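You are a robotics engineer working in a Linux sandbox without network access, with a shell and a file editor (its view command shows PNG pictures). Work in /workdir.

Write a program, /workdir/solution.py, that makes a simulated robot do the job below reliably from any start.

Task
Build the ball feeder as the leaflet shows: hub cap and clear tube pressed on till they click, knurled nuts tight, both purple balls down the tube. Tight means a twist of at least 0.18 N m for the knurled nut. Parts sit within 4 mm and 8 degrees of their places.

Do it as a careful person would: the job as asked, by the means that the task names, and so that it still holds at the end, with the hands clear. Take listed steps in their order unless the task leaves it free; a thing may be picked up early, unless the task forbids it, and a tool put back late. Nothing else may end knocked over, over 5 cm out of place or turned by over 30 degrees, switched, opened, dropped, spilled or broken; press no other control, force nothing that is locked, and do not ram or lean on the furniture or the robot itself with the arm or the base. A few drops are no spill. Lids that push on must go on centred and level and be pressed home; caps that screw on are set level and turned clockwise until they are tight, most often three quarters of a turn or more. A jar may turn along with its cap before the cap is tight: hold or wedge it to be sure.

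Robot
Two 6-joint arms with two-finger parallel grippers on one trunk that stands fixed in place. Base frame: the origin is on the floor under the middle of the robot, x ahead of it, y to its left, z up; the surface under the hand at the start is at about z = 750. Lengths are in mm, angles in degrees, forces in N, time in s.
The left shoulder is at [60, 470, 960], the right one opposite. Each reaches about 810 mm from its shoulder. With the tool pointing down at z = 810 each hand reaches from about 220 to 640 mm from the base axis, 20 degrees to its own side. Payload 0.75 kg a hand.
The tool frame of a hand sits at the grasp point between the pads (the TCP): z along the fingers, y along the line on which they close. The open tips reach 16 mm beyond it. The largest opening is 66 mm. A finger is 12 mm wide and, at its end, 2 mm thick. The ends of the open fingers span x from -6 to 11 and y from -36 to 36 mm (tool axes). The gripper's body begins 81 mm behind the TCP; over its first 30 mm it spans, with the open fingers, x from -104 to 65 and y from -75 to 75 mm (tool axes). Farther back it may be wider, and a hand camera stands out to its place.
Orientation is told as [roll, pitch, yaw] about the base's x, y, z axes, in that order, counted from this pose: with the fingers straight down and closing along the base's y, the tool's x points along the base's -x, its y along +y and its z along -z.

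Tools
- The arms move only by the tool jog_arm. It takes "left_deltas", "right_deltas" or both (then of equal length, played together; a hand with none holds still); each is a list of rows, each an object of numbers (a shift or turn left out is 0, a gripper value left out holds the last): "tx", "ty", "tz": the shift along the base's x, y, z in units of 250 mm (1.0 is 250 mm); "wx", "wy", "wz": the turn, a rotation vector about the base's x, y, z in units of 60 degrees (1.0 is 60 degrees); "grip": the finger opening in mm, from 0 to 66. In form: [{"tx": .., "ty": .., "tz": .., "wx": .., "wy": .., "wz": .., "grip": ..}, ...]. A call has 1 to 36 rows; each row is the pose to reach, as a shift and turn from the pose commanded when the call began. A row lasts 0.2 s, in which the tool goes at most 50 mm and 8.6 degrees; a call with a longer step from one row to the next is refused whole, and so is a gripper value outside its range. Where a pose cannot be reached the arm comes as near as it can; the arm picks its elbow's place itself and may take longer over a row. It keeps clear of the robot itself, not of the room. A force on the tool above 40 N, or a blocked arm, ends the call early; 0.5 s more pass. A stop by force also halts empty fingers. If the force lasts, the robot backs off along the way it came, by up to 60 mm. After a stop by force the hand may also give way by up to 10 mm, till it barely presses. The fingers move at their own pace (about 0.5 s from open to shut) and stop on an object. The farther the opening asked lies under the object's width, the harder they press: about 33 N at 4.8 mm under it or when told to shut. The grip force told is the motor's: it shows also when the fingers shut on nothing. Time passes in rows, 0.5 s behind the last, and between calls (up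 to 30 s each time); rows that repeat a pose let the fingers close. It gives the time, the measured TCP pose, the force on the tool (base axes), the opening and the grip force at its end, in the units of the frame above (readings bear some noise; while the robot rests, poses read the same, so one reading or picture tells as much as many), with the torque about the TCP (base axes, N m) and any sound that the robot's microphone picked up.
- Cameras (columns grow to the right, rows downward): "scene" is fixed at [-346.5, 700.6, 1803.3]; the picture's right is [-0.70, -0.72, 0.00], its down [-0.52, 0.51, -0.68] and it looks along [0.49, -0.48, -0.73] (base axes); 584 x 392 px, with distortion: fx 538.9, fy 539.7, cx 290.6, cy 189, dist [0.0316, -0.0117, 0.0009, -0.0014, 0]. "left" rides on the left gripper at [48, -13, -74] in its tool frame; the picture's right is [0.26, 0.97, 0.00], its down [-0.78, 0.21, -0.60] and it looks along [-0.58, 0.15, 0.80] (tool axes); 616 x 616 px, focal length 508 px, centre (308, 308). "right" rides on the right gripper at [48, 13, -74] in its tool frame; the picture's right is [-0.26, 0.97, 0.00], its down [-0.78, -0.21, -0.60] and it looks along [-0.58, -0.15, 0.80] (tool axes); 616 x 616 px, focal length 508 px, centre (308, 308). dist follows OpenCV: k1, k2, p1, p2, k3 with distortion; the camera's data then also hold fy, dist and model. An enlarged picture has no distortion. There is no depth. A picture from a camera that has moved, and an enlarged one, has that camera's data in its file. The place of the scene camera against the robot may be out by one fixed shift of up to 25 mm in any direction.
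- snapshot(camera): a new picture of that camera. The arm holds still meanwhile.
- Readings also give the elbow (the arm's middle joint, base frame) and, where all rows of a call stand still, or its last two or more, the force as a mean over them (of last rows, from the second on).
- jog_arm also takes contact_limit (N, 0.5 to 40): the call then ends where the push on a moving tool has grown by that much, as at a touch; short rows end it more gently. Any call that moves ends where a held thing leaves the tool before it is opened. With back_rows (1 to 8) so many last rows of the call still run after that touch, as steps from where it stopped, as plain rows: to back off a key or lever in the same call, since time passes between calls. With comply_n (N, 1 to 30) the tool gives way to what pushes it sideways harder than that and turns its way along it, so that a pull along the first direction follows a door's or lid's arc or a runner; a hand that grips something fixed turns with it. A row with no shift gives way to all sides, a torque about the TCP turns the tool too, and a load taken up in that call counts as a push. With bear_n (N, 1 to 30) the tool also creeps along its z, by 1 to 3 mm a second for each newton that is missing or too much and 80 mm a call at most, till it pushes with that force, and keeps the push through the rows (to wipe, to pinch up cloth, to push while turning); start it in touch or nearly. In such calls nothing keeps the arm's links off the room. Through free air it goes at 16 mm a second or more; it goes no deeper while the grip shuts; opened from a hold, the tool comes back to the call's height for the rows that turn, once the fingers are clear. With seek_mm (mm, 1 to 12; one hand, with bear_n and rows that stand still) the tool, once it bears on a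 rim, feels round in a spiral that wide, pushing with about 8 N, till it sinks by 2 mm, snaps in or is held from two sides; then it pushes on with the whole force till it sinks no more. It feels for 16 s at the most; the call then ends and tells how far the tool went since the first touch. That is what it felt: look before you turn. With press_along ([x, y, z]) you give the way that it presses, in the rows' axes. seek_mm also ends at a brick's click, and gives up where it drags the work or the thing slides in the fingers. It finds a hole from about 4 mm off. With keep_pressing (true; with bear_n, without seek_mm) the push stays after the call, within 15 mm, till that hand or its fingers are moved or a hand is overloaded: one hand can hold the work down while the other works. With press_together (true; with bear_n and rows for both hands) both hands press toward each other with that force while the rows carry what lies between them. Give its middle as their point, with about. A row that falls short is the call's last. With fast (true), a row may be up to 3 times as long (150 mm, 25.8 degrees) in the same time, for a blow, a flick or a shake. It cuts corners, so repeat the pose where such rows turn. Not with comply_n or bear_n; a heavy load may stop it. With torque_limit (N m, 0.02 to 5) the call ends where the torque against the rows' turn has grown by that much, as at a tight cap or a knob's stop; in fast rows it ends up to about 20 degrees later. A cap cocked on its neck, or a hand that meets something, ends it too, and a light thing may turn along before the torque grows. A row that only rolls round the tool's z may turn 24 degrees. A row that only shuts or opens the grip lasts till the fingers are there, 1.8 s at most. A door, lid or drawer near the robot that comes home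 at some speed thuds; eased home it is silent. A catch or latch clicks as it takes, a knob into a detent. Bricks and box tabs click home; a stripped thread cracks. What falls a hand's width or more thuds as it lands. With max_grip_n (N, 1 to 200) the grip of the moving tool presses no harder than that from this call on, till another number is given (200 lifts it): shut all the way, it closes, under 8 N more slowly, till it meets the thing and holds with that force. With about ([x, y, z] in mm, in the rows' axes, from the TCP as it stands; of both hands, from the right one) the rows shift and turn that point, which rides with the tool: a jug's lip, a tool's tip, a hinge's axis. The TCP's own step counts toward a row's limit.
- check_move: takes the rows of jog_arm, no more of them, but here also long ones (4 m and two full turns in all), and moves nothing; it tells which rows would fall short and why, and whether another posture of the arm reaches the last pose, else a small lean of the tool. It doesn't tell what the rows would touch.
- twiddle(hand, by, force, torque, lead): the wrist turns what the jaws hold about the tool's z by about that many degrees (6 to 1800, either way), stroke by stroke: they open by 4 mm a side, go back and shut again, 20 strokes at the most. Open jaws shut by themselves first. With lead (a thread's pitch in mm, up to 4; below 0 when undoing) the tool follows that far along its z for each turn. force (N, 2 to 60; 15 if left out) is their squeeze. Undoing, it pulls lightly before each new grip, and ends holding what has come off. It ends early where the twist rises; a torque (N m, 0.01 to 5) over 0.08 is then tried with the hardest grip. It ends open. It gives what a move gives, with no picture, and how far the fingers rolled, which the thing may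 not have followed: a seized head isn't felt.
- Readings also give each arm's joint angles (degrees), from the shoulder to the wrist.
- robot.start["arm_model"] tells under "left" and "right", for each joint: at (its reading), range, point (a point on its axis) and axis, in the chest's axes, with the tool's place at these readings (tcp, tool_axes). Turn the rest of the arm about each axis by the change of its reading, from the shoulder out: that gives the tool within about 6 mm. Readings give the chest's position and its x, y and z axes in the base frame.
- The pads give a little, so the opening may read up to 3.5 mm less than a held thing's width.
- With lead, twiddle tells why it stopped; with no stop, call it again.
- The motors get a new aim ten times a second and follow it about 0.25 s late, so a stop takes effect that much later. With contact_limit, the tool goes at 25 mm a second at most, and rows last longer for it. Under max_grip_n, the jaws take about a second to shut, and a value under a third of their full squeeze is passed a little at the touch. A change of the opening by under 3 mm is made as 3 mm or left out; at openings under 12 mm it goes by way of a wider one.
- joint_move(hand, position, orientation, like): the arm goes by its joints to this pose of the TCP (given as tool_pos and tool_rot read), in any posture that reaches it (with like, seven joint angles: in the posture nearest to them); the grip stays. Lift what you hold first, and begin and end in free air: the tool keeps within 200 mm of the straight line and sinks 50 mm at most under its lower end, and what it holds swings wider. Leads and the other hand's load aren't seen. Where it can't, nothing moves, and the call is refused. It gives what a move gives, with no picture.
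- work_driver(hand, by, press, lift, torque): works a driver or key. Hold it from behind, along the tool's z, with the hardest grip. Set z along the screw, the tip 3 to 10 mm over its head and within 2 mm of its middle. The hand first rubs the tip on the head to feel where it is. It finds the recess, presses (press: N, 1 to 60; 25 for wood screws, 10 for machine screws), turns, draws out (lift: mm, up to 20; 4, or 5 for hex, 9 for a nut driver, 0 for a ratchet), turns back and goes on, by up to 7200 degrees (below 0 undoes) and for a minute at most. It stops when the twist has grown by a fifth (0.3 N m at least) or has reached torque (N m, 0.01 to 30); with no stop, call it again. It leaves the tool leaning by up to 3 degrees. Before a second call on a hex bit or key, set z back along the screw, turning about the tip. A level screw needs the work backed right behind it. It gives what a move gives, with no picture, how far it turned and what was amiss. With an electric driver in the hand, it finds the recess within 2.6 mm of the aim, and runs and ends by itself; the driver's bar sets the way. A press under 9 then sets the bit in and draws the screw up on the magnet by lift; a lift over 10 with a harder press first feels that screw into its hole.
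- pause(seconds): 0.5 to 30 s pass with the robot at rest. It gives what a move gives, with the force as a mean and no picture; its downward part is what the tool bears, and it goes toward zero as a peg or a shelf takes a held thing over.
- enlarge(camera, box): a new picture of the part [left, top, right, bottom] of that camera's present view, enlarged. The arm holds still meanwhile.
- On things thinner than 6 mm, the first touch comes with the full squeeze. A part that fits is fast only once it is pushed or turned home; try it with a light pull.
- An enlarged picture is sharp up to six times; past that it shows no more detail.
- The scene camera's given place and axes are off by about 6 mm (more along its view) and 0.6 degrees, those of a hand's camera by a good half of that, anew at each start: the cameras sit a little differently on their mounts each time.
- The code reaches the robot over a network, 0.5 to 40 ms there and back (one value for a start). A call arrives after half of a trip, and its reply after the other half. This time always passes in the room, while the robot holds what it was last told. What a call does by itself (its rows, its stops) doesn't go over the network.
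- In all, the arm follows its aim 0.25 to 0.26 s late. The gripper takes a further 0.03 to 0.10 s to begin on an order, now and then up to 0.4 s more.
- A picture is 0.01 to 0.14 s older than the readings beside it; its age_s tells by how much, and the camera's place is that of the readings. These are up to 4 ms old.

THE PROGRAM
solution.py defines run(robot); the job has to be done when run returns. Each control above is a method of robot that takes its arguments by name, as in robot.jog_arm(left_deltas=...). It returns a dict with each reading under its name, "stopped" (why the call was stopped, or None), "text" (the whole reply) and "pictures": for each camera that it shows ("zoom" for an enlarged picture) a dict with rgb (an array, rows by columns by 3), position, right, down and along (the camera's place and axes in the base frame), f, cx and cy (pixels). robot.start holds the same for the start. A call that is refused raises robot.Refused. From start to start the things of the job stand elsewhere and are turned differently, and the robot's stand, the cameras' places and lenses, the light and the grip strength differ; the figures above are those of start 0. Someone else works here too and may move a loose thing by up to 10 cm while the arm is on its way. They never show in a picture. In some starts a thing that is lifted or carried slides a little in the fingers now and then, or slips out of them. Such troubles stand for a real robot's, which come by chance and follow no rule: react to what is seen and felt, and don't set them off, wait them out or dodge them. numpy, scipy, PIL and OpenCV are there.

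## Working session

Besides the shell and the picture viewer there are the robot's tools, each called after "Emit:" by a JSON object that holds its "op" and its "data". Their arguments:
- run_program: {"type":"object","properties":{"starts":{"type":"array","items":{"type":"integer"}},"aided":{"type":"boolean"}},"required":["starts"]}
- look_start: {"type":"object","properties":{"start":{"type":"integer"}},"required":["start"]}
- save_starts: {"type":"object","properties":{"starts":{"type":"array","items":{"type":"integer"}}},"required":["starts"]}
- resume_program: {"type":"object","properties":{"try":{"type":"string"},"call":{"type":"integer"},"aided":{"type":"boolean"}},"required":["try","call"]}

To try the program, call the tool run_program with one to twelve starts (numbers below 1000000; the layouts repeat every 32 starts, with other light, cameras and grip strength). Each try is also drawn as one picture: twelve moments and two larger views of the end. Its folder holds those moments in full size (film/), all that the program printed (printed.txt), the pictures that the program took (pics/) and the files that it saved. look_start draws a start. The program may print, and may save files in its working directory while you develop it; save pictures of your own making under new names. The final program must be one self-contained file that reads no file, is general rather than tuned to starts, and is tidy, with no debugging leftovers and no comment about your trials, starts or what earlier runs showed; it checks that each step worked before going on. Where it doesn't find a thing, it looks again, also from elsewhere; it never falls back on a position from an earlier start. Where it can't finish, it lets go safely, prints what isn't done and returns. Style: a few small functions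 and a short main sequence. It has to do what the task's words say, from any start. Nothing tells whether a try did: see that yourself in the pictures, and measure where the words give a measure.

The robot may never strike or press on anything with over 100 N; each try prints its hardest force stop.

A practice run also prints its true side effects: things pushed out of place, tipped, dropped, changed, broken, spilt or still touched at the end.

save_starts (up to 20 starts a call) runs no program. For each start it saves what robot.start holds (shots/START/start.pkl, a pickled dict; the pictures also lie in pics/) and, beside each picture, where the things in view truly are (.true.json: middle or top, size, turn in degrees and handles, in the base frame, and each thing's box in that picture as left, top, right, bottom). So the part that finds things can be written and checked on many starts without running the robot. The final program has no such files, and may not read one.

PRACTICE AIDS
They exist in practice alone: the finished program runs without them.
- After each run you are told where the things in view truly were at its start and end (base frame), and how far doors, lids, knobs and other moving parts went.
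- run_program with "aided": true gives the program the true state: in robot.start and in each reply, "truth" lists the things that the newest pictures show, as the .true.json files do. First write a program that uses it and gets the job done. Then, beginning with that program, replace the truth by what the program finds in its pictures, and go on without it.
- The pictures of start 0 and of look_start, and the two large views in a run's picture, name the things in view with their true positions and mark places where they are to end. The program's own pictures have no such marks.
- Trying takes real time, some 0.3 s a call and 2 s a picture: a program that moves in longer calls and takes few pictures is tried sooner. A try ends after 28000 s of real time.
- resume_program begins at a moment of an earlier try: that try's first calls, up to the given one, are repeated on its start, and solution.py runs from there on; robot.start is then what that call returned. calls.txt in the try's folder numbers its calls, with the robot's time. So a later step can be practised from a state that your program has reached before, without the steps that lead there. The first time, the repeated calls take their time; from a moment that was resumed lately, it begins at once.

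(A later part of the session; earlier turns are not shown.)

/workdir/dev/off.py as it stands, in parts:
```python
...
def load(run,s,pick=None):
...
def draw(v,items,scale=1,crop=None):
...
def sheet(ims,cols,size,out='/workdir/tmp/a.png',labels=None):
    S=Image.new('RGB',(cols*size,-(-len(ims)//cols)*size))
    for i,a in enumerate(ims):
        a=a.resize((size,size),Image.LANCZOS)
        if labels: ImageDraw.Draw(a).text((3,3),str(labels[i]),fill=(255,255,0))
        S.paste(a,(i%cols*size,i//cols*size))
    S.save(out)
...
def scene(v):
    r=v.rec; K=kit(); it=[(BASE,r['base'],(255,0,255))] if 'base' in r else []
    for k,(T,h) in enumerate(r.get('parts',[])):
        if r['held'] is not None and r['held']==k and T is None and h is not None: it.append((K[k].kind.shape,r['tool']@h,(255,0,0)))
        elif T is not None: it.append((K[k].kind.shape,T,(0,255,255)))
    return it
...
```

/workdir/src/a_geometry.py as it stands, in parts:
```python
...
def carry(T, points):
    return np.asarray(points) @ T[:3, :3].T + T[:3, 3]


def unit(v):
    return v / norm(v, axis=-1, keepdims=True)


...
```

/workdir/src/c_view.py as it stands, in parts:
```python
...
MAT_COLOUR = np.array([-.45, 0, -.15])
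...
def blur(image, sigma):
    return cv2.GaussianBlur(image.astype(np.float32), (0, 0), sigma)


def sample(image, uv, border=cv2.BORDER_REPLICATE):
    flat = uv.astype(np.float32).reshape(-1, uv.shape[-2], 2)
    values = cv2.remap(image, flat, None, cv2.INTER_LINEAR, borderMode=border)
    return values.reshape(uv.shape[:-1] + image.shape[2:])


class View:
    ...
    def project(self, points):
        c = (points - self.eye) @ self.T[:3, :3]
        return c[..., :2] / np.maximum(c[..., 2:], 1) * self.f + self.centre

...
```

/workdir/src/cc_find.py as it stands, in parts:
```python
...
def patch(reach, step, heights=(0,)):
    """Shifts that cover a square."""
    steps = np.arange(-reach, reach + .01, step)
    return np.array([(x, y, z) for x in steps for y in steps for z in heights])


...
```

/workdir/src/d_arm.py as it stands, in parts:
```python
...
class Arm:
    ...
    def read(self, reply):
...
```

```bash
cd /workdir; grep -v "   look" runs/017_start0/log.txt | cut -c1-260 | sed 's/the commanded pose is now the measured one//' | awk 'NR<=75'
```

```text
 288    0.0 ===== nut
 293  451.7 search nut 0.79 [ -18.  -212.2   -0.8] 3 |
 293  451.7 plan nut cost 1.2 [('right', 0, 'tilts', [7, 10], array([ 32., -62.,  90.]))]
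 295  455.3    track 0.83 [ 0.34 -0.36  0.01 -0.07 -0.1  -0.47]
 297  457.2    track 0.83 [ 0.09  0.06 -0.19 -0.1  -0.23 -0.51]
 299  460.0    line_up 0.30 [ 0.09  0.29 -1.49] [-0.26  0.05 -0.28]
 300  461.1    closed 24.4 33.2 moved [0.23 0.26 0.22 0.   0.   0.  ]
 303  469.8    hold 0.81 [ 0.42  0.02 -0.57 -0.    0.41 -0.  ] gap 24.4
 303  469.8    base [-0.08  0.42 -0.05] at [ 0.16 -0.02 -0.16] met 0.87
 305  471.9    hold 0.82 [ 0.42  0.03 -0.63  0.    0.31 -0.  ] gap 24.4
 306  473.6    line_up 0.13 [ 0.09 -0.09 -3.54] [-0.07  0.02  0.21]
 307  474.3    line_up 0.09 [ 0.05 -0.08 -3.53] [-0.09  0.11  0.32]
 308  475.0    line_up 1.31 [0.93 0.93 0.45] [-0.03 -0.07  0.26]
 309  475.8    line_up 0.58 [ 0.28  0.51 -1.44] [-0.    0.07 -0.24]
 309  475.8    before seek [ 1.72 -2.01 14.44]
 310  486.2     jog_arm {'bear_n': 8, 'seek_mm': 4, 'press_along': [-0.0021919989609545487, 0.0014833707621700097, -0.9999964973697343]} | the right tool went since the first touch: [-4.9, -2.0, -9.9] | stopped in row 3 (right hand): it sank and bears again, o
 310  486.2 trouble the right arm: stopped in row 3 (right hand): it sank and bears again, or is held from two sides; 
 310  486.2    after seek [-0.04 -1.41 -1.41] [0.9 1.2 1.9] False
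 310  486.2    after unload [-0.04 -1.41 -1.41] [0.9 1.2 1.9]
 311  486.2    truth [('tube b', [423.0, 58.0, 830.0], -91.0, 0), ('purple', [252.0, 109.0, 766.0], -154.0, 0), ('purple', [226.0, 319.0, 766.0], -16.0, 0), ('knurle', [424.0, 120.0, 854.0], -141.0, 0), ('knurle', [421.0, -4.0, 854.0], 96.0, 0), ('clear ', [32
 314  489.6    hold 0.81 [ 0.3  -0.11 -0.51  0.   -0.33  0.  ] gap 24.3
 314  489.6    base [-0.14 -0.56 -0.44] at [ 0.02 -0.58 -0.6 ] met 0.47
 318  496.8    base [-0.05 -1.01 -0.95] at [ 0.12 -1.03 -1.11] met 0.45
 318  496.8    base [-1.49 -2.3  -2.58] at [-1.33 -2.32 -2.75] met 0.69
 318  496.8    base [-1.49 -2.29 -2.58] at [-1.33 -2.31 -2.74] met 0.69
 318  496.8    base [-1.49 -2.29 -2.58] at [-1.33 -2.31 -2.74] met 0.69
 318  496.8    base [-1.49 -2.29 -2.58] at [-1.33 -2.31 -2.74] met 0.69
 320  505.0    hold 0.81 [ 0.29 -0.1  -0.47  0.   -0.32  0.  ] gap 24.3
 320  505.0    base [ 0.2  -0.14 -0.15] at [-1.13 -2.46 -2.9 ] met 0.84
 322  506.9    hold 0.80 [ 0.26 -0.1  -0.41  0.   -0.33  0.  ] gap 24.3
 323  508.6    line_up 0.44 [-0.27  0.34 -2.92] [-0.04  0.13  0.03]
 324  509.3    line_up 0.56 [ 0.33  0.45 -2.42] [-0.04  0.13  0.04]
 325  510.0    line_up 0.84 [ 0.83  0.06 -1.93] [-0.03  0.13  0.04]
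 326  510.8    line_up 1.54 [ 1.23 -0.92 -1.76] [-0.14  0.11 -0.28]
 327  511.5    line_up 1.71 [ 1.33 -1.07 -1.68] [-0.25  0.09 -0.39]
 328  512.2    lower [-0.55  0.53  9.95] led 0.0 [0.5 0.  0.5]
 329  514.0    lower [-0.15  0.13 -6.44] led -4.4 [0.3 0.7 6.6]
 329  514.0    lower [-0.15  0.13 -1.44] led -4.4 [0.3 0.7 6.6]
 329  514.0    left -1.4 [0.3 0.7 6.6]
 329  514.0 ===== inserted
 336  525.6    base [-0.02  0.1   0.11] at [-1.15 -2.36 -2.79] met 0.70
 336  525.6    base [0.01 0.13 0.12] at [-1.13 -2.33 -2.78] met 0.71
 336  525.6    review 0.76 met 0.76 [   0.2    -0.15   -0.46    2.12    0.49 -160.14]
 337  525.6    truth [('tube b', [421.0, 56.0, 830.0], -93.0, 0), ('purple', [252.0, 109.0, 766.0], -154.0, 0), ('purple', [226.0, 319.0, 766.0], -16.0, 0), ('knurle', [424.0, 117.0, 854.0], -142.0, 0), ('knurle', [418.0, -6.0, 854.0], 93.0, 0), ('clear ', [32
 337  525.6 ===== tighten
 337  525.6 strain [0. 0. 0. 0. 0. 0. 0. 0. 0. 0. 0.]
 339  530.4    nut 0.64 [ 27.65 -65.05  89.19] pad off [-5.52 -2.17 29.43]
 341  532.9    nut 0.65 [ 27.76 -64.88  89.33] pad off [-0.38 -0.71  0.04]
 342  533.9    gripped 24.6 33.0 [-1.6 -2.1  3.5] [-0.08 -0.07 -0.04] moved [-0.17  0.1  -0.11]
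 343  537.5    turned  {'torque_limit': 0.15} by -100.8 [ 0.32 -1.91 -0.88] [-4.1 -8.   1.6] [0.37 0.02 0.07] about nut 0.10
 346  540.3    nut 0.67 [ 26.65 -65.99  89.25] pad off [ 1.95 -1.77  0.76]
 347  543.0    again [-1.99 -0.68 -1.93]
 348  543.9    gripped 24.4 33.1 [0.9 0.6 5.3] [-0.11  0.14  0.02] moved [-0.12 -0.22 -0.1 ]
 349  547.5    turned  {'torque_limit': 0.15} by -100.6 [ 0.44 -2.1  -0.78] [-3.1 -6.4 -1.1] [0.41 0.   0.05] about nut 0.08
 352  550.3    nut 0.69 [ 25.89 -67.43  89.12] pad off [2.11 0.76 0.76]
 353  551.4    gripped 24.9 32.8 [-4.  -4.1  0.6] [ 0.   -0.25 -0.04] moved [0.14 0.45 0.25]
 354  555.0    turned  {'torque_limit': 0.15} by -101.0 [ 1.37 -1.19 -0.64] [-3.8 -9.3  3.4] [0.22 0.1  0.02] about nut 0.04
 357  557.8    nut 0.69 [ 25.78 -68.14  88.82] pad off [0.78 0.29 2.06]
 358  558.9    gripped 24.6 33.3 [-4.2 -5.   1.6] [ 0.1  -0.06  0.  ] moved [-0.33  0.5  -0.03]
 359  562.8    turned  {'torque_limit': 0.15} by -100.7 [ 0.17 -1.57 -1.1 ] [-5.3 -9.7  2.6] [ 0.19 -0.01  0.07] about nut 0.10
 362  565.7    nut 0.68 [ 24.68 -69.01  88.43] pad off [ 1.58 -1.37 -0.72]
 363  567.0    gripped 24.8 33.0 [-3.6 -3.5 -0.3] [ 0.16 -0.23 -0.07] moved [-0.44 -0.3  -0.11]
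 364  570.9    turned  {'torque_limit': 0.15} by -100.2 [ 0.38 -2.16 -0.66] [-3.2 -4.1 -0.9] [0.27 0.07 0.06] about nut 0.07
 367  573.8    nut 0.69 [ 23.67 -70.76  88.17] pad off [ 0.75 -0.42 -0.87]
 368  575.4    gripped 24.9 33.4 [-0.8 -2.4  3. ] [-0.2   0.02  0.05] moved [0.13 0.61 0.31]
 369  578.9    turned  {'torque_limit': 0.15} by -100.6 [ 0.72 -1.24 -0.33] [-4.6 -9.5  2.1] [ 0.26 -0.03  0.07] about nut 0.09
 372  581.8    nut 0.70 [ 22.95 -71.56  87.89] pad off [ 0.24 -0.86 -0.15]
 373  583.3    gripped 24.6 32.9 [-1.6 -2.7  0.9] [-0.02  0.02  0.01] moved [-0.31 -0.12  0.1 ]
 374  587.3    turned  {'torque_limit': 0.15} by -100.8 [-0.   -1.92 -0.77] [-4.  -6.9  1.4] [0.11 0.03 0.02] about nut 0.04
 377  590.1    nut 0.67 [ 22.02 -72.65  87.67] pad off [ 2.38 -0.05 -0.69]
 378  591.2    gripped 24.8 33.1 [-2.6 -1.8  2.2] [-0.06  0.07  0.01] moved [-0.15  0.4  -0.03]
 379  595.2    turned  {'torque_limit': 0.15} by -100.4 [ 0.97 -1.34 -0.61] [-2.6 -6.5  0.1] [0.19 0.06 0.08] about nut 0.08
 382  598.0    nut 0.71 [ 21.4  -73.25  87.24] pad off [ 1.17 -1.71 -0.21]
 383  600.7    again [-1.85  0.14 -0.92]
 384  601.6    gripped 24.8 33.0 [-1.2 -1.9  2. ] [-0.07 -0.15 -0.04] moved [ 0.07  0.16 -0.05]
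```

View /workdir/runs/017_start0/film.png

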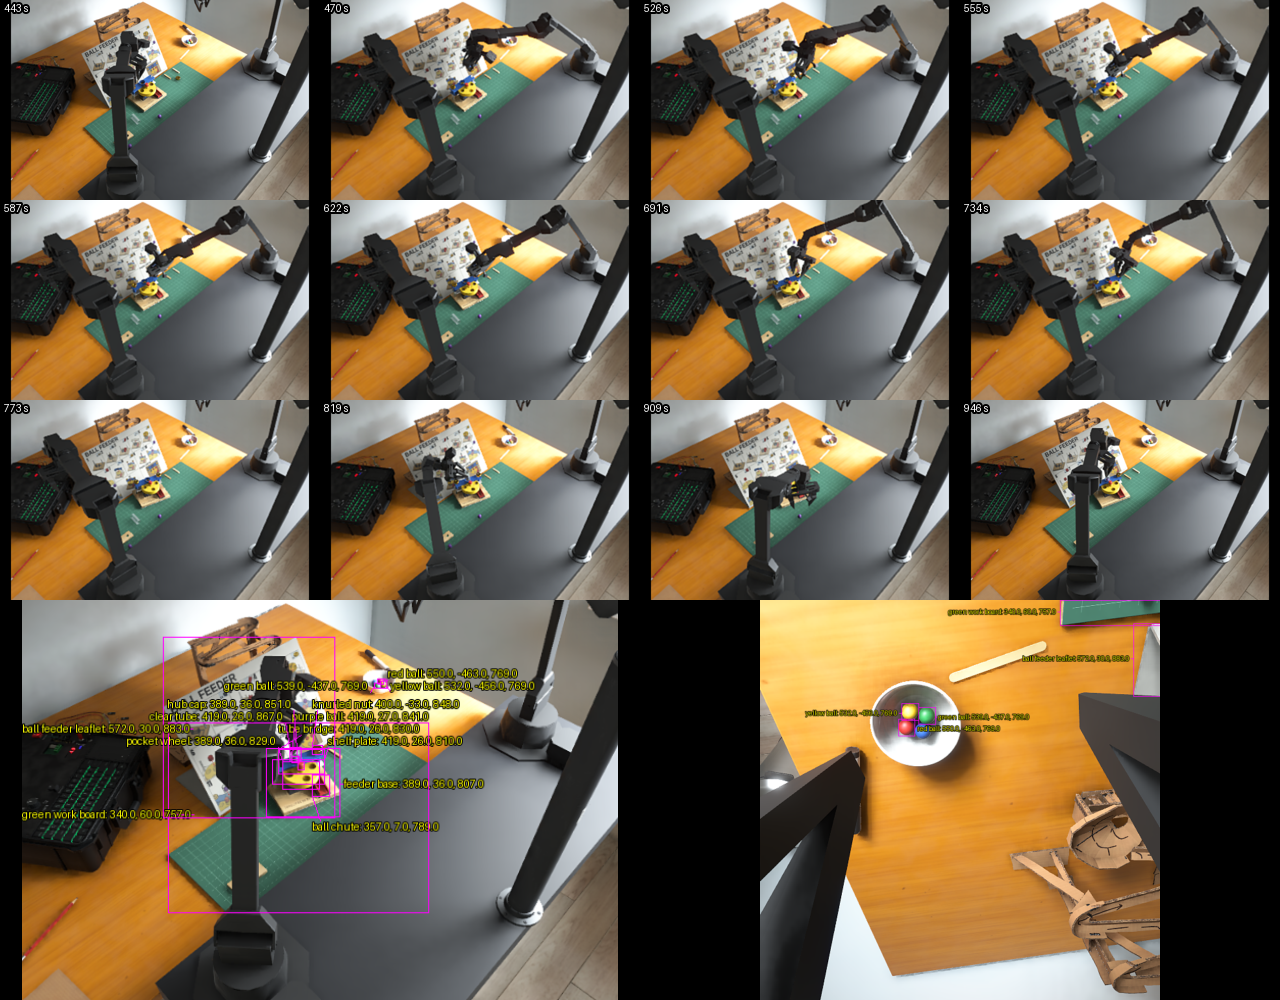

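```bash
cd /workdir; grep -v "   look" runs/017_start0/log.txt | cut -c1-330 | sed 's/the commanded pose is now the measured one//' | awk 'NR>75' | grep -v "gripped\|again" | tail -n +16
```

```text
 424  665.8    nut 0.70 [ 14.59 -83.77  85.38] pad off [ 3.81 -0.29 -0.58]
 427  673.0    turned  {'torque_limit': 0.15} by -100.6 [ 1.48 -1.66 -1.12] [-3.3 -7.1  1.5] [0.39 0.08 0.04] about nut 0.06
 430  675.9    nut 0.67 [ 14.51 -84.85  85.09] pad off [ 1.25 -1.35  0.12]
 432  680.5    turned  {'torque_limit': 0.15} by -100.8 [-0.24 -2.06 -0.52] [-4.1 -7.6  0.7] [0.24 0.05 0.01] about nut 0.03
 435  683.3    nut 0.67 [ 13.4  -86.14  84.6 ] pad off [ 2.87  0.25 -1.03]
 437  687.9    turned  {'torque_limit': 0.15} by -100.9 [ 0.29 -2.19 -0.19] [-2.2 -6.7  1.9] [0.26 0.04 0.06] about nut 0.06
 440  690.8    nut 0.69 [ 12.36 -87.58  84.2 ] pad off [ 1.53  0.21 -0.16]
 442  695.4    turned  {'torque_limit': 0.15} by -101.0 [ 0.7  -2.26 -0.75] [-5.4 -7.7  1.9] [0.24 0.11 0.09] about nut 0.10
 445  698.0    nut 0.67 [ 11.38 -88.88  84.06] pad off [ 1.33 -0.01  0.5 ]
 447  702.6    turned  {'torque_limit': 0.15} by -100.3 [ 0.49 -1.65 -1.03] [-4.  -7.   0.8] [0.25 0.04 0.06] about nut 0.08
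 450  705.5    nut 0.71 [ 10.45 -89.93  83.81] pad off [ 2.83 -1.54 -1.69]
 453  712.8     jog_arm {'torque_limit': 0.15} | stopped in row 14 (right hand): the torque grew by the amount asked; 
 453  712.8    turned RESISTED {'torque_limit': 0.15} by -97.4 [ 1.58 -1.37 -1.12] [-0.3  0.4  5. ] [-0.15  0.04 -0.17] about nut -0.17
 456  715.7    nut 0.68 [  9.86 -90.92  83.65] pad off [-1.21 -0.17 -0.72]
 458  721.9     jog_arm {'torque_limit': 0.35} | stopped in row 14 (right hand): the torque grew by the amount asked; 
 458  721.9    turned RESISTED {'pace': 2, 'torque_limit': 0.35} by -14.8 [-0.46 -0.48 -0.06] [-0.4  1.3 -3.9] [ 0.11 -0.18 -0.15] about nut -0.15
 461  723.9    nut 0.69 [  9.13 -91.06  83.67] pad off [-1.25  0.74 -2.66]
 463  733.7     jog_arm {'torque_limit': 0.2} | stopped in row 22 (right hand): the torque grew by the amount asked; 
 463  733.7    turned RESISTED {'pace': 1, 'torque_limit': 0.2} by -11.2 [ 0.88 -0.99 -0.25] [0.  0.1 0.1] [-0.09  0.01 -0.12] about nut -0.12
 467  737.9    truth [('tube b', [418.0, 27.0, 830.0], -108.0, 0), ('purple', [252.0, 109.0, 766.0], -154.0, 1), ('purple', [226.0, 319.0, 766.0], -16.0, 1), ('knurle', [438.0, 85.0, 854.0], -157.0, 0), ('knurle', [400.0, -33.0, 848.0], 43.0, 0), ('clear ', [321.0, 203.0, 770.0], 84.0, 90), ('feeder', [388.0, 36.0, 807.0], -108.
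 467  737.9 strain [0.   0.   0.   0.01 0.07 0.08 0.03 0.   0.   0.   0.  ]
 469  740.9    nut 0.69 [  9.98 -91.06  83.44] pad off [ 0.3  -0.36  1.14]
 471  748.8    turned  {'pace': 2} by -39.7 [-0.61 -1.56 -1.3 ] [ 5.4  5.3 -2.9] [-0.02  0.16  0.11] about nut 0.11
 474  751.1    truth [('tube b', [418.0, 27.0, 830.0], -108.0, 0), ('purple', [252.0, 109.0, 766.0], -154.0, 1), ('purple', [226.0, 319.0, 766.0], -16.0, 1), ('knurle', [438.0, 85.0, 854.0], -158.0, 0), ('knurle', [399.0, -33.0, 848.0], 42.0, 0), ('clear ', [321.0, 203.0, 770.0], 84.0, 90), ('feeder', [388.0, 36.0, 807.0], -108.
 475  751.1    nut 0.69 [  9.64 -91.51  83.55] pad off [2.94 1.17 0.35]
 477  758.1    turned  {'pace': 2} by -39.8 [ 0.8  -0.55 -1.09] [ 3.   3.3 -2.3] [-0.04  0.05  0.08] about nut 0.08
 480  760.4    truth [('tube b', [418.0, 27.0, 830.0], -108.0, 0), ('purple', [252.0, 109.0, 766.0], -154.0, 1), ('purple', [226.0, 319.0, 766.0], -16.0, 1), ('knurle', [438.0, 85.0, 854.0], -157.0, 0), ('knurle', [400.0, -33.0, 848.0], 41.0, 0), ('clear ', [321.0, 203.0, 770.0], 84.0, 90), ('feeder', [388.0, 36.0, 807.0], -108.
 485  767.4    base [-0.03  0.09  0.13] at [-19.47 -27.76  -2.65] met 0.25
 485  767.4    base [10.32  3.48 -5.61] at [ -9.12 -24.38  -8.39] met 0.29
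 485  767.4    base [ 17.87   4.13 -14.85] at [ -1.57 -23.72 -17.63] met 0.70
 485  767.4    review 0.78 met 0.89 [   0.27   -0.19   -6.38    0.46   -0.76 -160.22]
 486  767.4    truth [('tube b', [418.0, 27.0, 830.0], -108.0, 0), ('purple', [252.0, 109.0, 766.0], -154.0, 1), ('purple', [226.0, 319.0, 766.0], -16.0, 1), ('knurle', [438.0, 85.0, 854.0], -157.0, 0), ('knurle', [400.0, -33.0, 848.0], 41.0, 0), ('clear ', [321.0, 203.0, 770.0], 84.0, 90), ('feeder', [388.0, 36.0, 807.0], -108.
 486  767.4 ===== tube
 491  778.6 search tube 0.76 [-94.4 146.4  12.3] 90 | 0.10 [ 86.8 125.6  -1.7] 0 |
 491  778.6 plan tube cost 2.5 [('left', 0, 'tilts', [30, 60], array([ 29., -33.,  84.]))]
 493  781.5    track 0.76 [-0.33  0.06 -0.11  0.06  0.22  0.23]
 495  783.1    track 0.85 [ 0.15 -0.17 -0.2   0.08  0.58  0.2 ]
 497  786.1    line_up 0.73 [ 0.49 -0.54 -1.68] [ 0.02 -0.07 -0.11]
 498  787.3    closed 24.2 33.3 moved [-0.02 -0.01  0.22  0.    0.    0.  ]
 501  795.3    hold 0.36 [-0.24 -0.   -0.32 -0.01  1.09  0.02] gap 24.2
 501  795.3    base [-1.01 -1.3  -0.06] at [ -2.57 -25.02 -17.69] met 0.88
 503  796.9    hold 0.42 [-0.35 -0.01 -0.2  -0.02  1.14  0.03] gap 24.2
 504  798.8    line_up 1.14 [-0.92 -0.67 -3.25] [ 0.    0.21 -0.19]
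 505  799.5    line_up 1.75 [-1.54  0.83 -2.12] [ 0.17  0.57 -0.08]
 506  800.2    line_up 1.44 [-1.19  0.81 -0.15] [-0.03  0.17 -0.2 ]
 507  801.0    line_up 0.43 [ 0.1   0.42 -0.  ] [ 0.03  0.06 -0.01]
 507  801.0    before seek [ 1.9  -1.92 11.  ]
 508  818.7     jog_arm {'bear_n': 8, 'seek_mm': 4, 'press_along': [0.005987187754354239, 0.00395434780903256, -0.999974258026775]} | the left tool went since the first touch: [-0.5, 1.3, -0.8]
 508  818.7    after seek [ 0.78 -1.72  5.55] [-9.6  9.7 13.1] False
 509  819.8    unload [-1.1  0.7 -0.1]
 509  819.8    after unload [-0.09 -2.69  6.4 ] [-1.1  0.7 -0.1]
 510  819.8    truth [('tube b', [419.0, 26.0, 830.0], -108.0, 0), ('purple', [252.0, 109.0, 766.0], -154.0, 1), ('purple', [226.0, 319.0, 766.0], -16.0, 1), ('knurle', [438.0, 85.0, 854.0], -157.0, 0), ('knurle', [400.0, -33.0, 848.0], 41.0, 0), ('clear ', [418.0, 24.0, 874.0], 35.0, 177), ('feeder', [388.0, 36.0, 807.0], -108.
 513  823.4    hold 0.32 [-0.27 -0.   -0.45 -0.01  1.12  0.02] gap 24.2
 513  823.4    base [0.38 0.35 0.04] at [ -2.19 -24.67 -17.66] met 0.76
 515  825.0    hold 0.24 [-0.2   0.02 -0.59 -0.01  0.72  0.01] gap 24.2
 516  826.9    line_up 3.22 [ 2.79 -1.61  0.55] [-0.13 -0.04  0.4 ]
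 517  827.8    line_up 1.75 [ 1.15 -1.32  2.7 ] [-0.38 -0.04  0.06]
 518  828.5    line_up 0.91 [ 0.85 -0.33  3.07] [-0.25 -0.19  0.05]
 519  829.3    line_up 0.78 [0.76 0.14 2.64] [ 0.   -0.2   0.08]
 520  830.0    line_up 0.72 [0.57 0.44 3.24] [-0.   -0.2   0.08]
 521  830.7    lower [-0.33 -0.46  4.74] led 0.0 [-4.2  2.   0.3]
 522  831.8    lower [-0.05 -0.48  1.86] led 3.9 [-4.4  3.6  2.9]
 523  833.0    lower [ 0.44 -0.39  1.57] led 7.6 [-4.6  5.5  6. ]
 524  834.1    lower [ 0.84 -0.3   1.57] led 11.6 [-6.2  7.9 10.3]
 524  834.1    RIM, drift [ 0.41 -0.37  0.  ]
 528  838.7    hold 0.36 [-0.22  0.   -0.53 -0.02  1.12  0.03] gap 24.2
 529  840.1    line_up 1.78 [-1.69 -0.57 -1.87] [-0.14  0.3   0.46]
 530  840.9    line_up 1.65 [-1.64  0.17 -2.7 ] [0.05 0.22 0.37]
 531  841.6    line_up 1.44 [-1.19  0.81 -0.1 ] [ 0.27 -0.   -0.04]
 532  842.3    line_up 0.41 [ 0.37 -0.18  2.93] [ 0.11 -0.24 -0.11]
 532  842.3    lower [-0.64  0.63  5.03] led 0.0 [ 1.9 -2.3 -0.3]
 533  843.6    lower [0.   0.56 1.97] led 4.0 [ 3.5 -2.2  2.9]
 534  844.8    lower [0.07 1.02 0.21] led 6.2 [ 2.1 -2.1  2. ]
 534  844.8    lower [0.07 1.02 3.21] led 6.2 [ 2.1 -2.1  2. ]
 535  845.9    lower [0.03 1.28 0.26] led 8.5 [ 4.7 -1.5  6.3]
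 535  845.9    left 0.3 [ 4.7 -1.5  6.3]
 535  845.9 ===== inserted
 536  847.1    push 8 [ 34.87 -25.2  121.99] [-2.3  1.   7.8]
 537  848.2    push 13 [ 35.05 -25.33 121.69] [ 3.  -0.7 11.1]
 538  849.4     jog_arm {} | heard: snap
 538  849.4    push 18 [ 35.35 -25.53 120.78] [-0.2  0.  16.9]
 538  849.4    clicked True
 545  861.1    base [ 0.78  0.71 -0.01] at [ -1.42 -23.96 -17.67] met 0.78
 545  861.1    review 0.38 met 0.92 [ 0.    0.05 -0.74 -0.05 -0.23 -0.38]
 546  861.1    truth [('tube b', [419.0, 26.0, 830.0], -108.0, 0), ('purple', [252.0, 109.0, 766.0], -154.0, 1), ('purple', [226.0, 319.0, 766.0], -16.0, 1), ('knurle', [438.0, 85.0, 854.0], -157.0, 0), ('knurle', [400.0, -33.0, 848.0], 41.0, 0), ('clear ', [419.0, 26.0, 867.0], 38.0, 180), ('feeder', [389.0, 36.0, 807.0], -108.
 546  861.1 ===== ball
 550  867.7 search ball 0.90 [-163.5  258.9   -0.3] 1 |
 550  867.7 plan ball cost 2.6 [('left', 0, 'tilts', [5, 5], array([ 29., -34., 135.]))]
 552  869.8    track 0.86 [-0.11  0.21  0.08  0.   -0.01 -0.05]
 554  871.5    track 0.92 [-0.13 -0.06  0.22 -0.01  0.03  0.13]
 556  874.5    line_up 0.62 [ 0.51 -0.35 -0.78] [-0.29  0.22 -0.18]
 557  875.6    closed 17.2 33.3 moved [ 0.45  0.21  0.52 -0.11  0.1   0.1 ]
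 560  884.1    hold 0.82 [-0.1   0.04 -0.64  0.   -0.04 -0.  ] gap 17.2
 560  884.1    base [-0.1  -0.08  0.01] at [ -1.51 -24.04 -17.66] met 0.80
 562  886.1    hold 0.82 [-0.21  0.06 -0.56 -0.   -0.03 -0.  ] gap 17.2
 563  887.6    line_up 0.88 [-0.03  0.88 -5.  ] [ 0.18  0.04 -0.04]
 564  888.3    line_up 0.67 [ 0.16  0.65 -1.01] [0.09 0.07 0.06]
 565  889.0    line_up 0.51 [ 0.5   0.04 -0.61] [ 0.06 -0.03  0.06]
 565  889.0    lower [-0.49 -0.01  4.61] led 0.0 [ 3.7 -5.7 -0.3]
 566  890.5    lower [-0.71  0.89 -2.58] led -0.6 [ 3.2 -4.1  1.1]
 566  890.5    left -2.6 [ 3.2 -4.1  1.1]
 566  890.5 ===== inserted
 573  903.4    base [ 0.23 -0.03  0.  ] at [ -1.28 -24.07 -17.65] met 0.79
 573  903.4    review 0.00 met 0.23 [-0.54  0.41  0.8  -0.08  0.04 -0.05]
 574  903.4    truth [('tube b', [419.0, 26.0, 830.0], -108.0, 0), ('purple', [252.0, 109.0, 766.0], -154.0, 1), ('purple', [419.0, 26.0, 822.0], 146.0, 13), ('knurle', [438.0, 85.0, 854.0], -157.0, 0), ('knurle', [400.0, -33.0, 848.0], 41.0, 0), ('clear ', [419.0, 26.0, 867.0], 38.0, 180), ('feeder', [389.0, 36.0, 807.0], -108.
 574  903.4 ===== ball
 578  909.0 search ball 0.93 [-138.    48.9    0.2] 1 |
 578  909.0 plan ball cost 2.2 [('left', 0, 'tilts', [5, 5], array([ 29., -34., 135.]))]
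 580  915.5    track 0.87 [ 0.25  0.06  0.07  0.   -0.    0.12]
 582  917.2    track 0.93 [ 0.06  0.14  0.18 -0.   -0.01 -0.19]
 584  920.2    line_up 0.43 [ 0.43 -0.06 -0.06] [ 0.14 -0.06  0.08]
 585  921.3    closed 17.2 33.3 moved [ 0.39  0.4   0.05 -0.09  0.   -0.1 ]
 588  926.2    hold 0.81 [-0.05  0.01  0.1   0.   -0.05  0.  ] gap 17.2
 588  926.2    base [-0.23  0.11  0.05] at [ -1.52 -23.96 -17.61] met 0.82
 590  927.9    hold 0.83 [ 0.   -0.03  0.02  0.    0.   -0.  ] gap 17.2
 591  929.2    line_up 0.21 [-0.21 -0.03 -2.5 ] [-0.04  0.33  0.19]
 592  929.9    line_up 0.79 [-0.56  0.56 -2.28] [0.21 0.46 0.22]
 593  930.7    line_up 0.32 [-0.23  0.23 -1.98] [ 0.18  0.37 -0.08]
 593  930.7    lower [ 0.09 -0.17  5.95] led 0.0 [ 2.  -1.4 -1.1]
 594  932.2    lower [-0.73  0.13 -2.05] led -0.1 [ 2.9 -3.8  0.7]
 594  932.2    left -2.1 [ 2.9 -3.8  0.7]
 594  932.2 ===== inserted
 601  945.1    base [ 0.08 -0.13 -0.13] at [ -1.44 -24.09 -17.74] met 0.78
 601  945.1    review 0.00 met 0.25 [-0.53  0.17  0.17 -0.07  0.12 -0.05]
 602  945.1    truth [('tube b', [419.0, 26.0, 830.0], -108.0, 0), ('purple', [419.0, 27.0, 841.0], -168.0, 45), ('purple', [419.0, 25.0, 822.0], 146.0, 17), ('knurle', [438.0, 85.0, 854.0], -157.0, 0), ('knurle', [400.0, -33.0, 848.0], 41.0, 0), ('clear ', [419.0, 26.0, 867.0], 38.0, 180), ('feeder', [389.0, 36.0, 807.0], -108.
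 602  945.1 cpu 25.102106985000002
```

```bash
cd /workdir; export OMP_NUM_THREADS=1
python3 - <<'E'
exec(open('/workdir/dev/off.py').read())
rec,V=load(17,0,lambda k,r:r['n']>498)
print([v.rec['n'] for v in V])
ims=[];labs=[]
for v in V:
    n=v.rec['n']
    if n in (501,503,528): ims.append(draw(v,scene(v)[-1:] if 0 else [it for it in scene(v) if it[2]==(255,0,0)])); labs.append(n)
    if n in (543,545,571,573,588,590,599,601): ims.append(draw(v,[],2,(carry(v.rec['base'],(32,0,90)),110))); labs.append(n)
sheet(ims,4,330,labels=labs)
E
python3 - <<'E'
import pickle,glob
for f in sorted(glob.glob('/workdir/runs/010*/rec.pkl')):
    C=pickle.load(open(f,'rb'))['calls']; print(f[-17:-8],max(c[3].get('left_grasp_force',0) for c in C),max(c[3].get('right_grasp_force',0) for c in C),end='; ')
E
```

```text
[501, 503, 510, 513, 515, 528, 543, 545, 546, 548, 550, 552, 554, 560, 562, 571, 573, 574, 576, 578, 580, 582, 588, 590, 599, 601, 602]
10_start0 25.7 0.1; 10_start1 0.2 26.5; 0_start10 0.2 20.4; 0_start11 26.0 0.2; 0_start12 25.2 0.2; 0_start14 24.5 0.2; 0_start15 0.2 23.5; 10_start2 21.6 0.2; 10_start4 26.3 0.2; 10_start6 26.4 0.2; 10_start7 0.2 17.4; 10_start9 24.4 0.2; 
```

View /workdir/tmp/a.png

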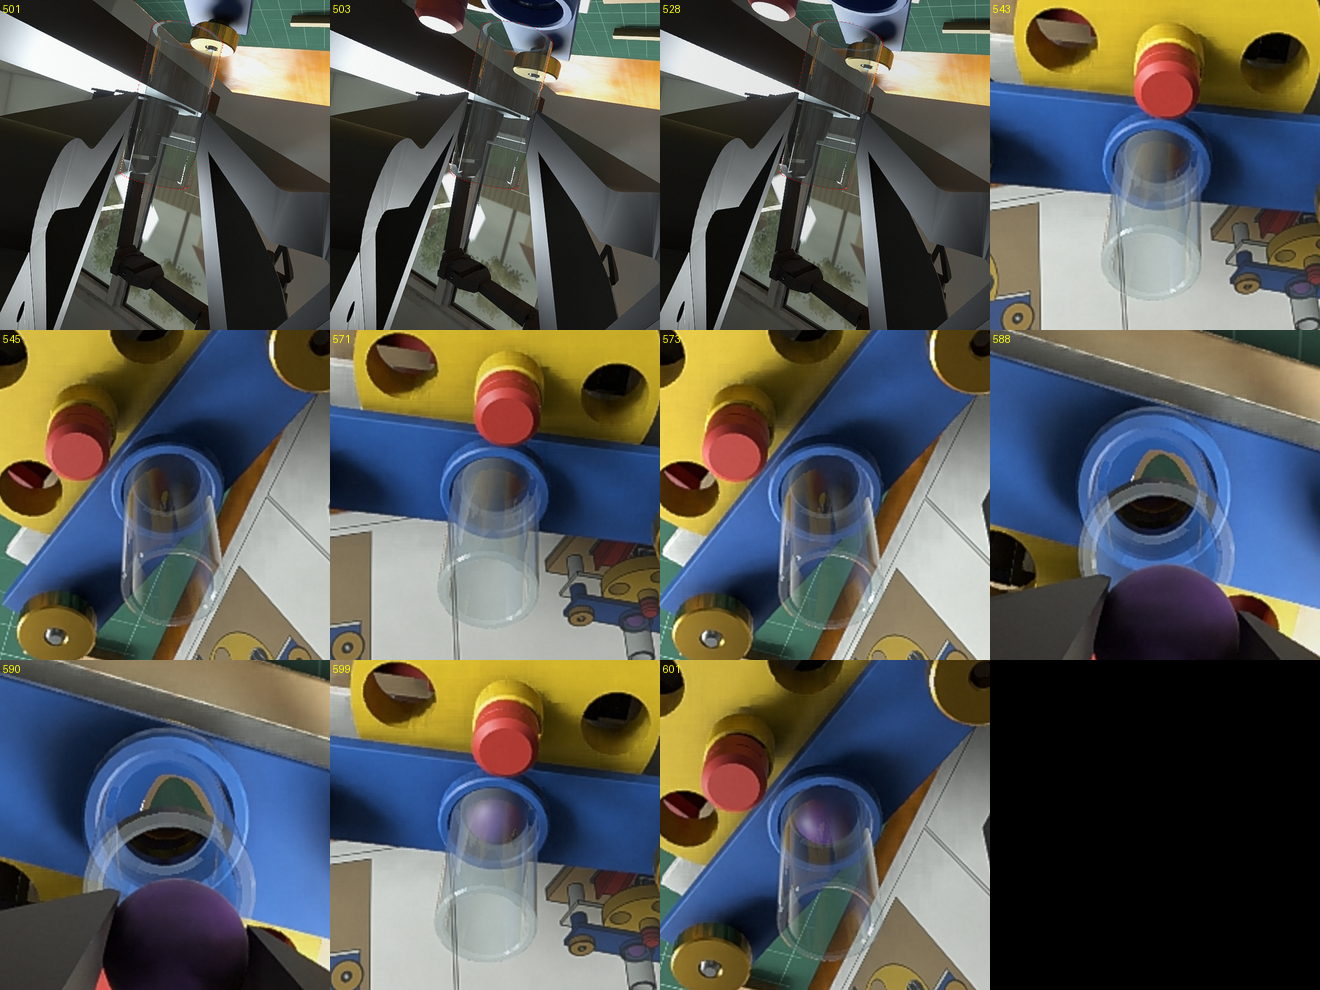

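```bash
cd /workdir; export OMP_NUM_THREADS=1; cat dev/t12.py; cat dev/lay.py | head -20
python3 - <<'E'
exec(open('/workdir/dev/off.py').read())
rec,V=load(17,0,lambda k,r:r['n'] in (543,545,571,573,599,601))
for v in V:
    c=carry(v.rec['base'],(32,0,84.5)); d=unit(v.eye-c); P=c+unit(unit(d+(0,0,.6))+patch(.45,.15))*9
    shift=(MAT_COLOUR-v.mat_tone); x=np.log(sample(blur(v.rgb,1),v.project(P))+4)+shift
    print(v.rec['n'],'r/g',np.percentile(x[:,0]-x[:,1],[10,50,90]),'b/g',np.percentile(x[:,2]-x[:,1],[10,50,90]),'light',np.percentile(x.max(1),[10,50,90]), 'elev %.0f'%np.degrees(np.arcsin(d[2])))
E
```

```text
# offline planner test with the true layouts
exec(open('/workdir/dev/off.py').read())
import lay
NAMES={'servo':'servo','chute':'ball chute','shelf':'shelf plate','wheel':'pocket wheel','cap':'hub cap','bridge':'tube bridge','nut':'knurled nut','tube':'clear tube','ball':'purple ball'}
class R: pass
def mock(s):
    r=R(); r.start=pickle.load(open('/workdir/shots/%d/start.pkl'%s,'rb')); bench=Bench(r); TT=lay.things(s); b=[t for t in TT if t['name']=='feeder base'][0]['centre']; o=np.array([b[0],b[1],757])
    for arm in bench.arms: arm.calibration[12:15]=arm.shoulder-o
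    for p in bench.parts:
        c=[t for t in TT if t['name']==NAMES[p.name]]
        if not c: p.T=resting(p.kind.shape,np.eye(4),(-150,0)); continue
        t=c[0]; TT.remove(t); tilt=t['tilt']
        turn=spin(t['yaw']+(90 if p.name in('tube',) else 0))@pose(turn=(tilt if tilt>10 else 0,0,0))
        p.T=resting(p.kind.shape,turn,np.array(t['centre'])-o)
        if p.name=='shelf': p.T=above(p.T,8)
    return bench
if __name__=='__main__':
  for s in map(int,sys.argv[1:]):
    bench=mock(s); print('start',s)
    for p in bench.parts:
        t0=time.time()
        try: plan(bench,p)
        except Trouble as e: print('  !!',e)
        if time.time()-t0>1: print('   %.1fs'%(time.time()-t0))
        p.T=bench.seat(p); p.mounted=True
        if p.name=='ball': p.T=None
import json,sys
def things(s):
    T={}
    for c in ('scene','left','right'):
        d=json.load(open(f'/workdir/shots/{s}/pics/000_{c}.true.json'))
        for t in d['things']: T[(t['name'],tuple(t['centre']))]=t
    return list(T.values())
if __name__=='__main__':
  for s in range(16):
    T=things(s); b=[t for t in T if t['name']=='feeder base'][0]; bx,by=b['centre'][:2]
    o=f"{s} base {bx:.0f},{by:.0f},{b['yaw']:.0f} z{b['foot_top_z'][0]:.0f}|"
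    for n,k in (('servo','sv'),('ball chute','ch'),('shelf plate','sh'),('pocket wheel','wh'),('hub cap','cap'),('tube bridge','br'),('knurled nut','n'),('clear tube','tu'),('purple ball','b')):
        for t in T:
            if t['name']==n:
                o+=f" {k}({t['centre'][0]-bx:.0f},{t['centre'][1]-by:.0f}"+(f",{t['yaw']:.0f}" if k in('sv','ch','sh','br','tu') else '')+(f",t{t['tilt']}" if t['tilt'] not in(0,) and (k!='tu' or t['tilt']!=90) else '')+(f",z{t['foot_top_z'][0]:.0f}" if t['foot_top_z'][0]!=757 and k!='sh' else '')+')'
    print(o)
543 r/g [-0.    0.03  0.07] b/g [-0.08 -0.03  0.03] light [-0.21 -0.02  0.22] elev 57
545 r/g [-0.03  0.14  0.4 ] b/g [-0.35 -0.05  0.22] light [-0.8  -0.63 -0.47] elev 59
571 r/g [-0.    0.05  0.1 ] b/g [-0.05 -0.    0.06] light [-0.23 -0.07  0.19] elev 57
573 r/g [-0.06  0.14  0.43] b/g [-0.34  0.05  0.28] light [-0.81 -0.68 -0.46] elev 60
599 r/g [0.11 0.14 0.18] b/g [0.23 0.31 0.37] light [0.03 0.39 0.6 ] elev 57
601 r/g [0.06 0.17 0.27] b/g [0.33 0.45 0.53] light [-0.33 -0.03  0.34] elev 59
```

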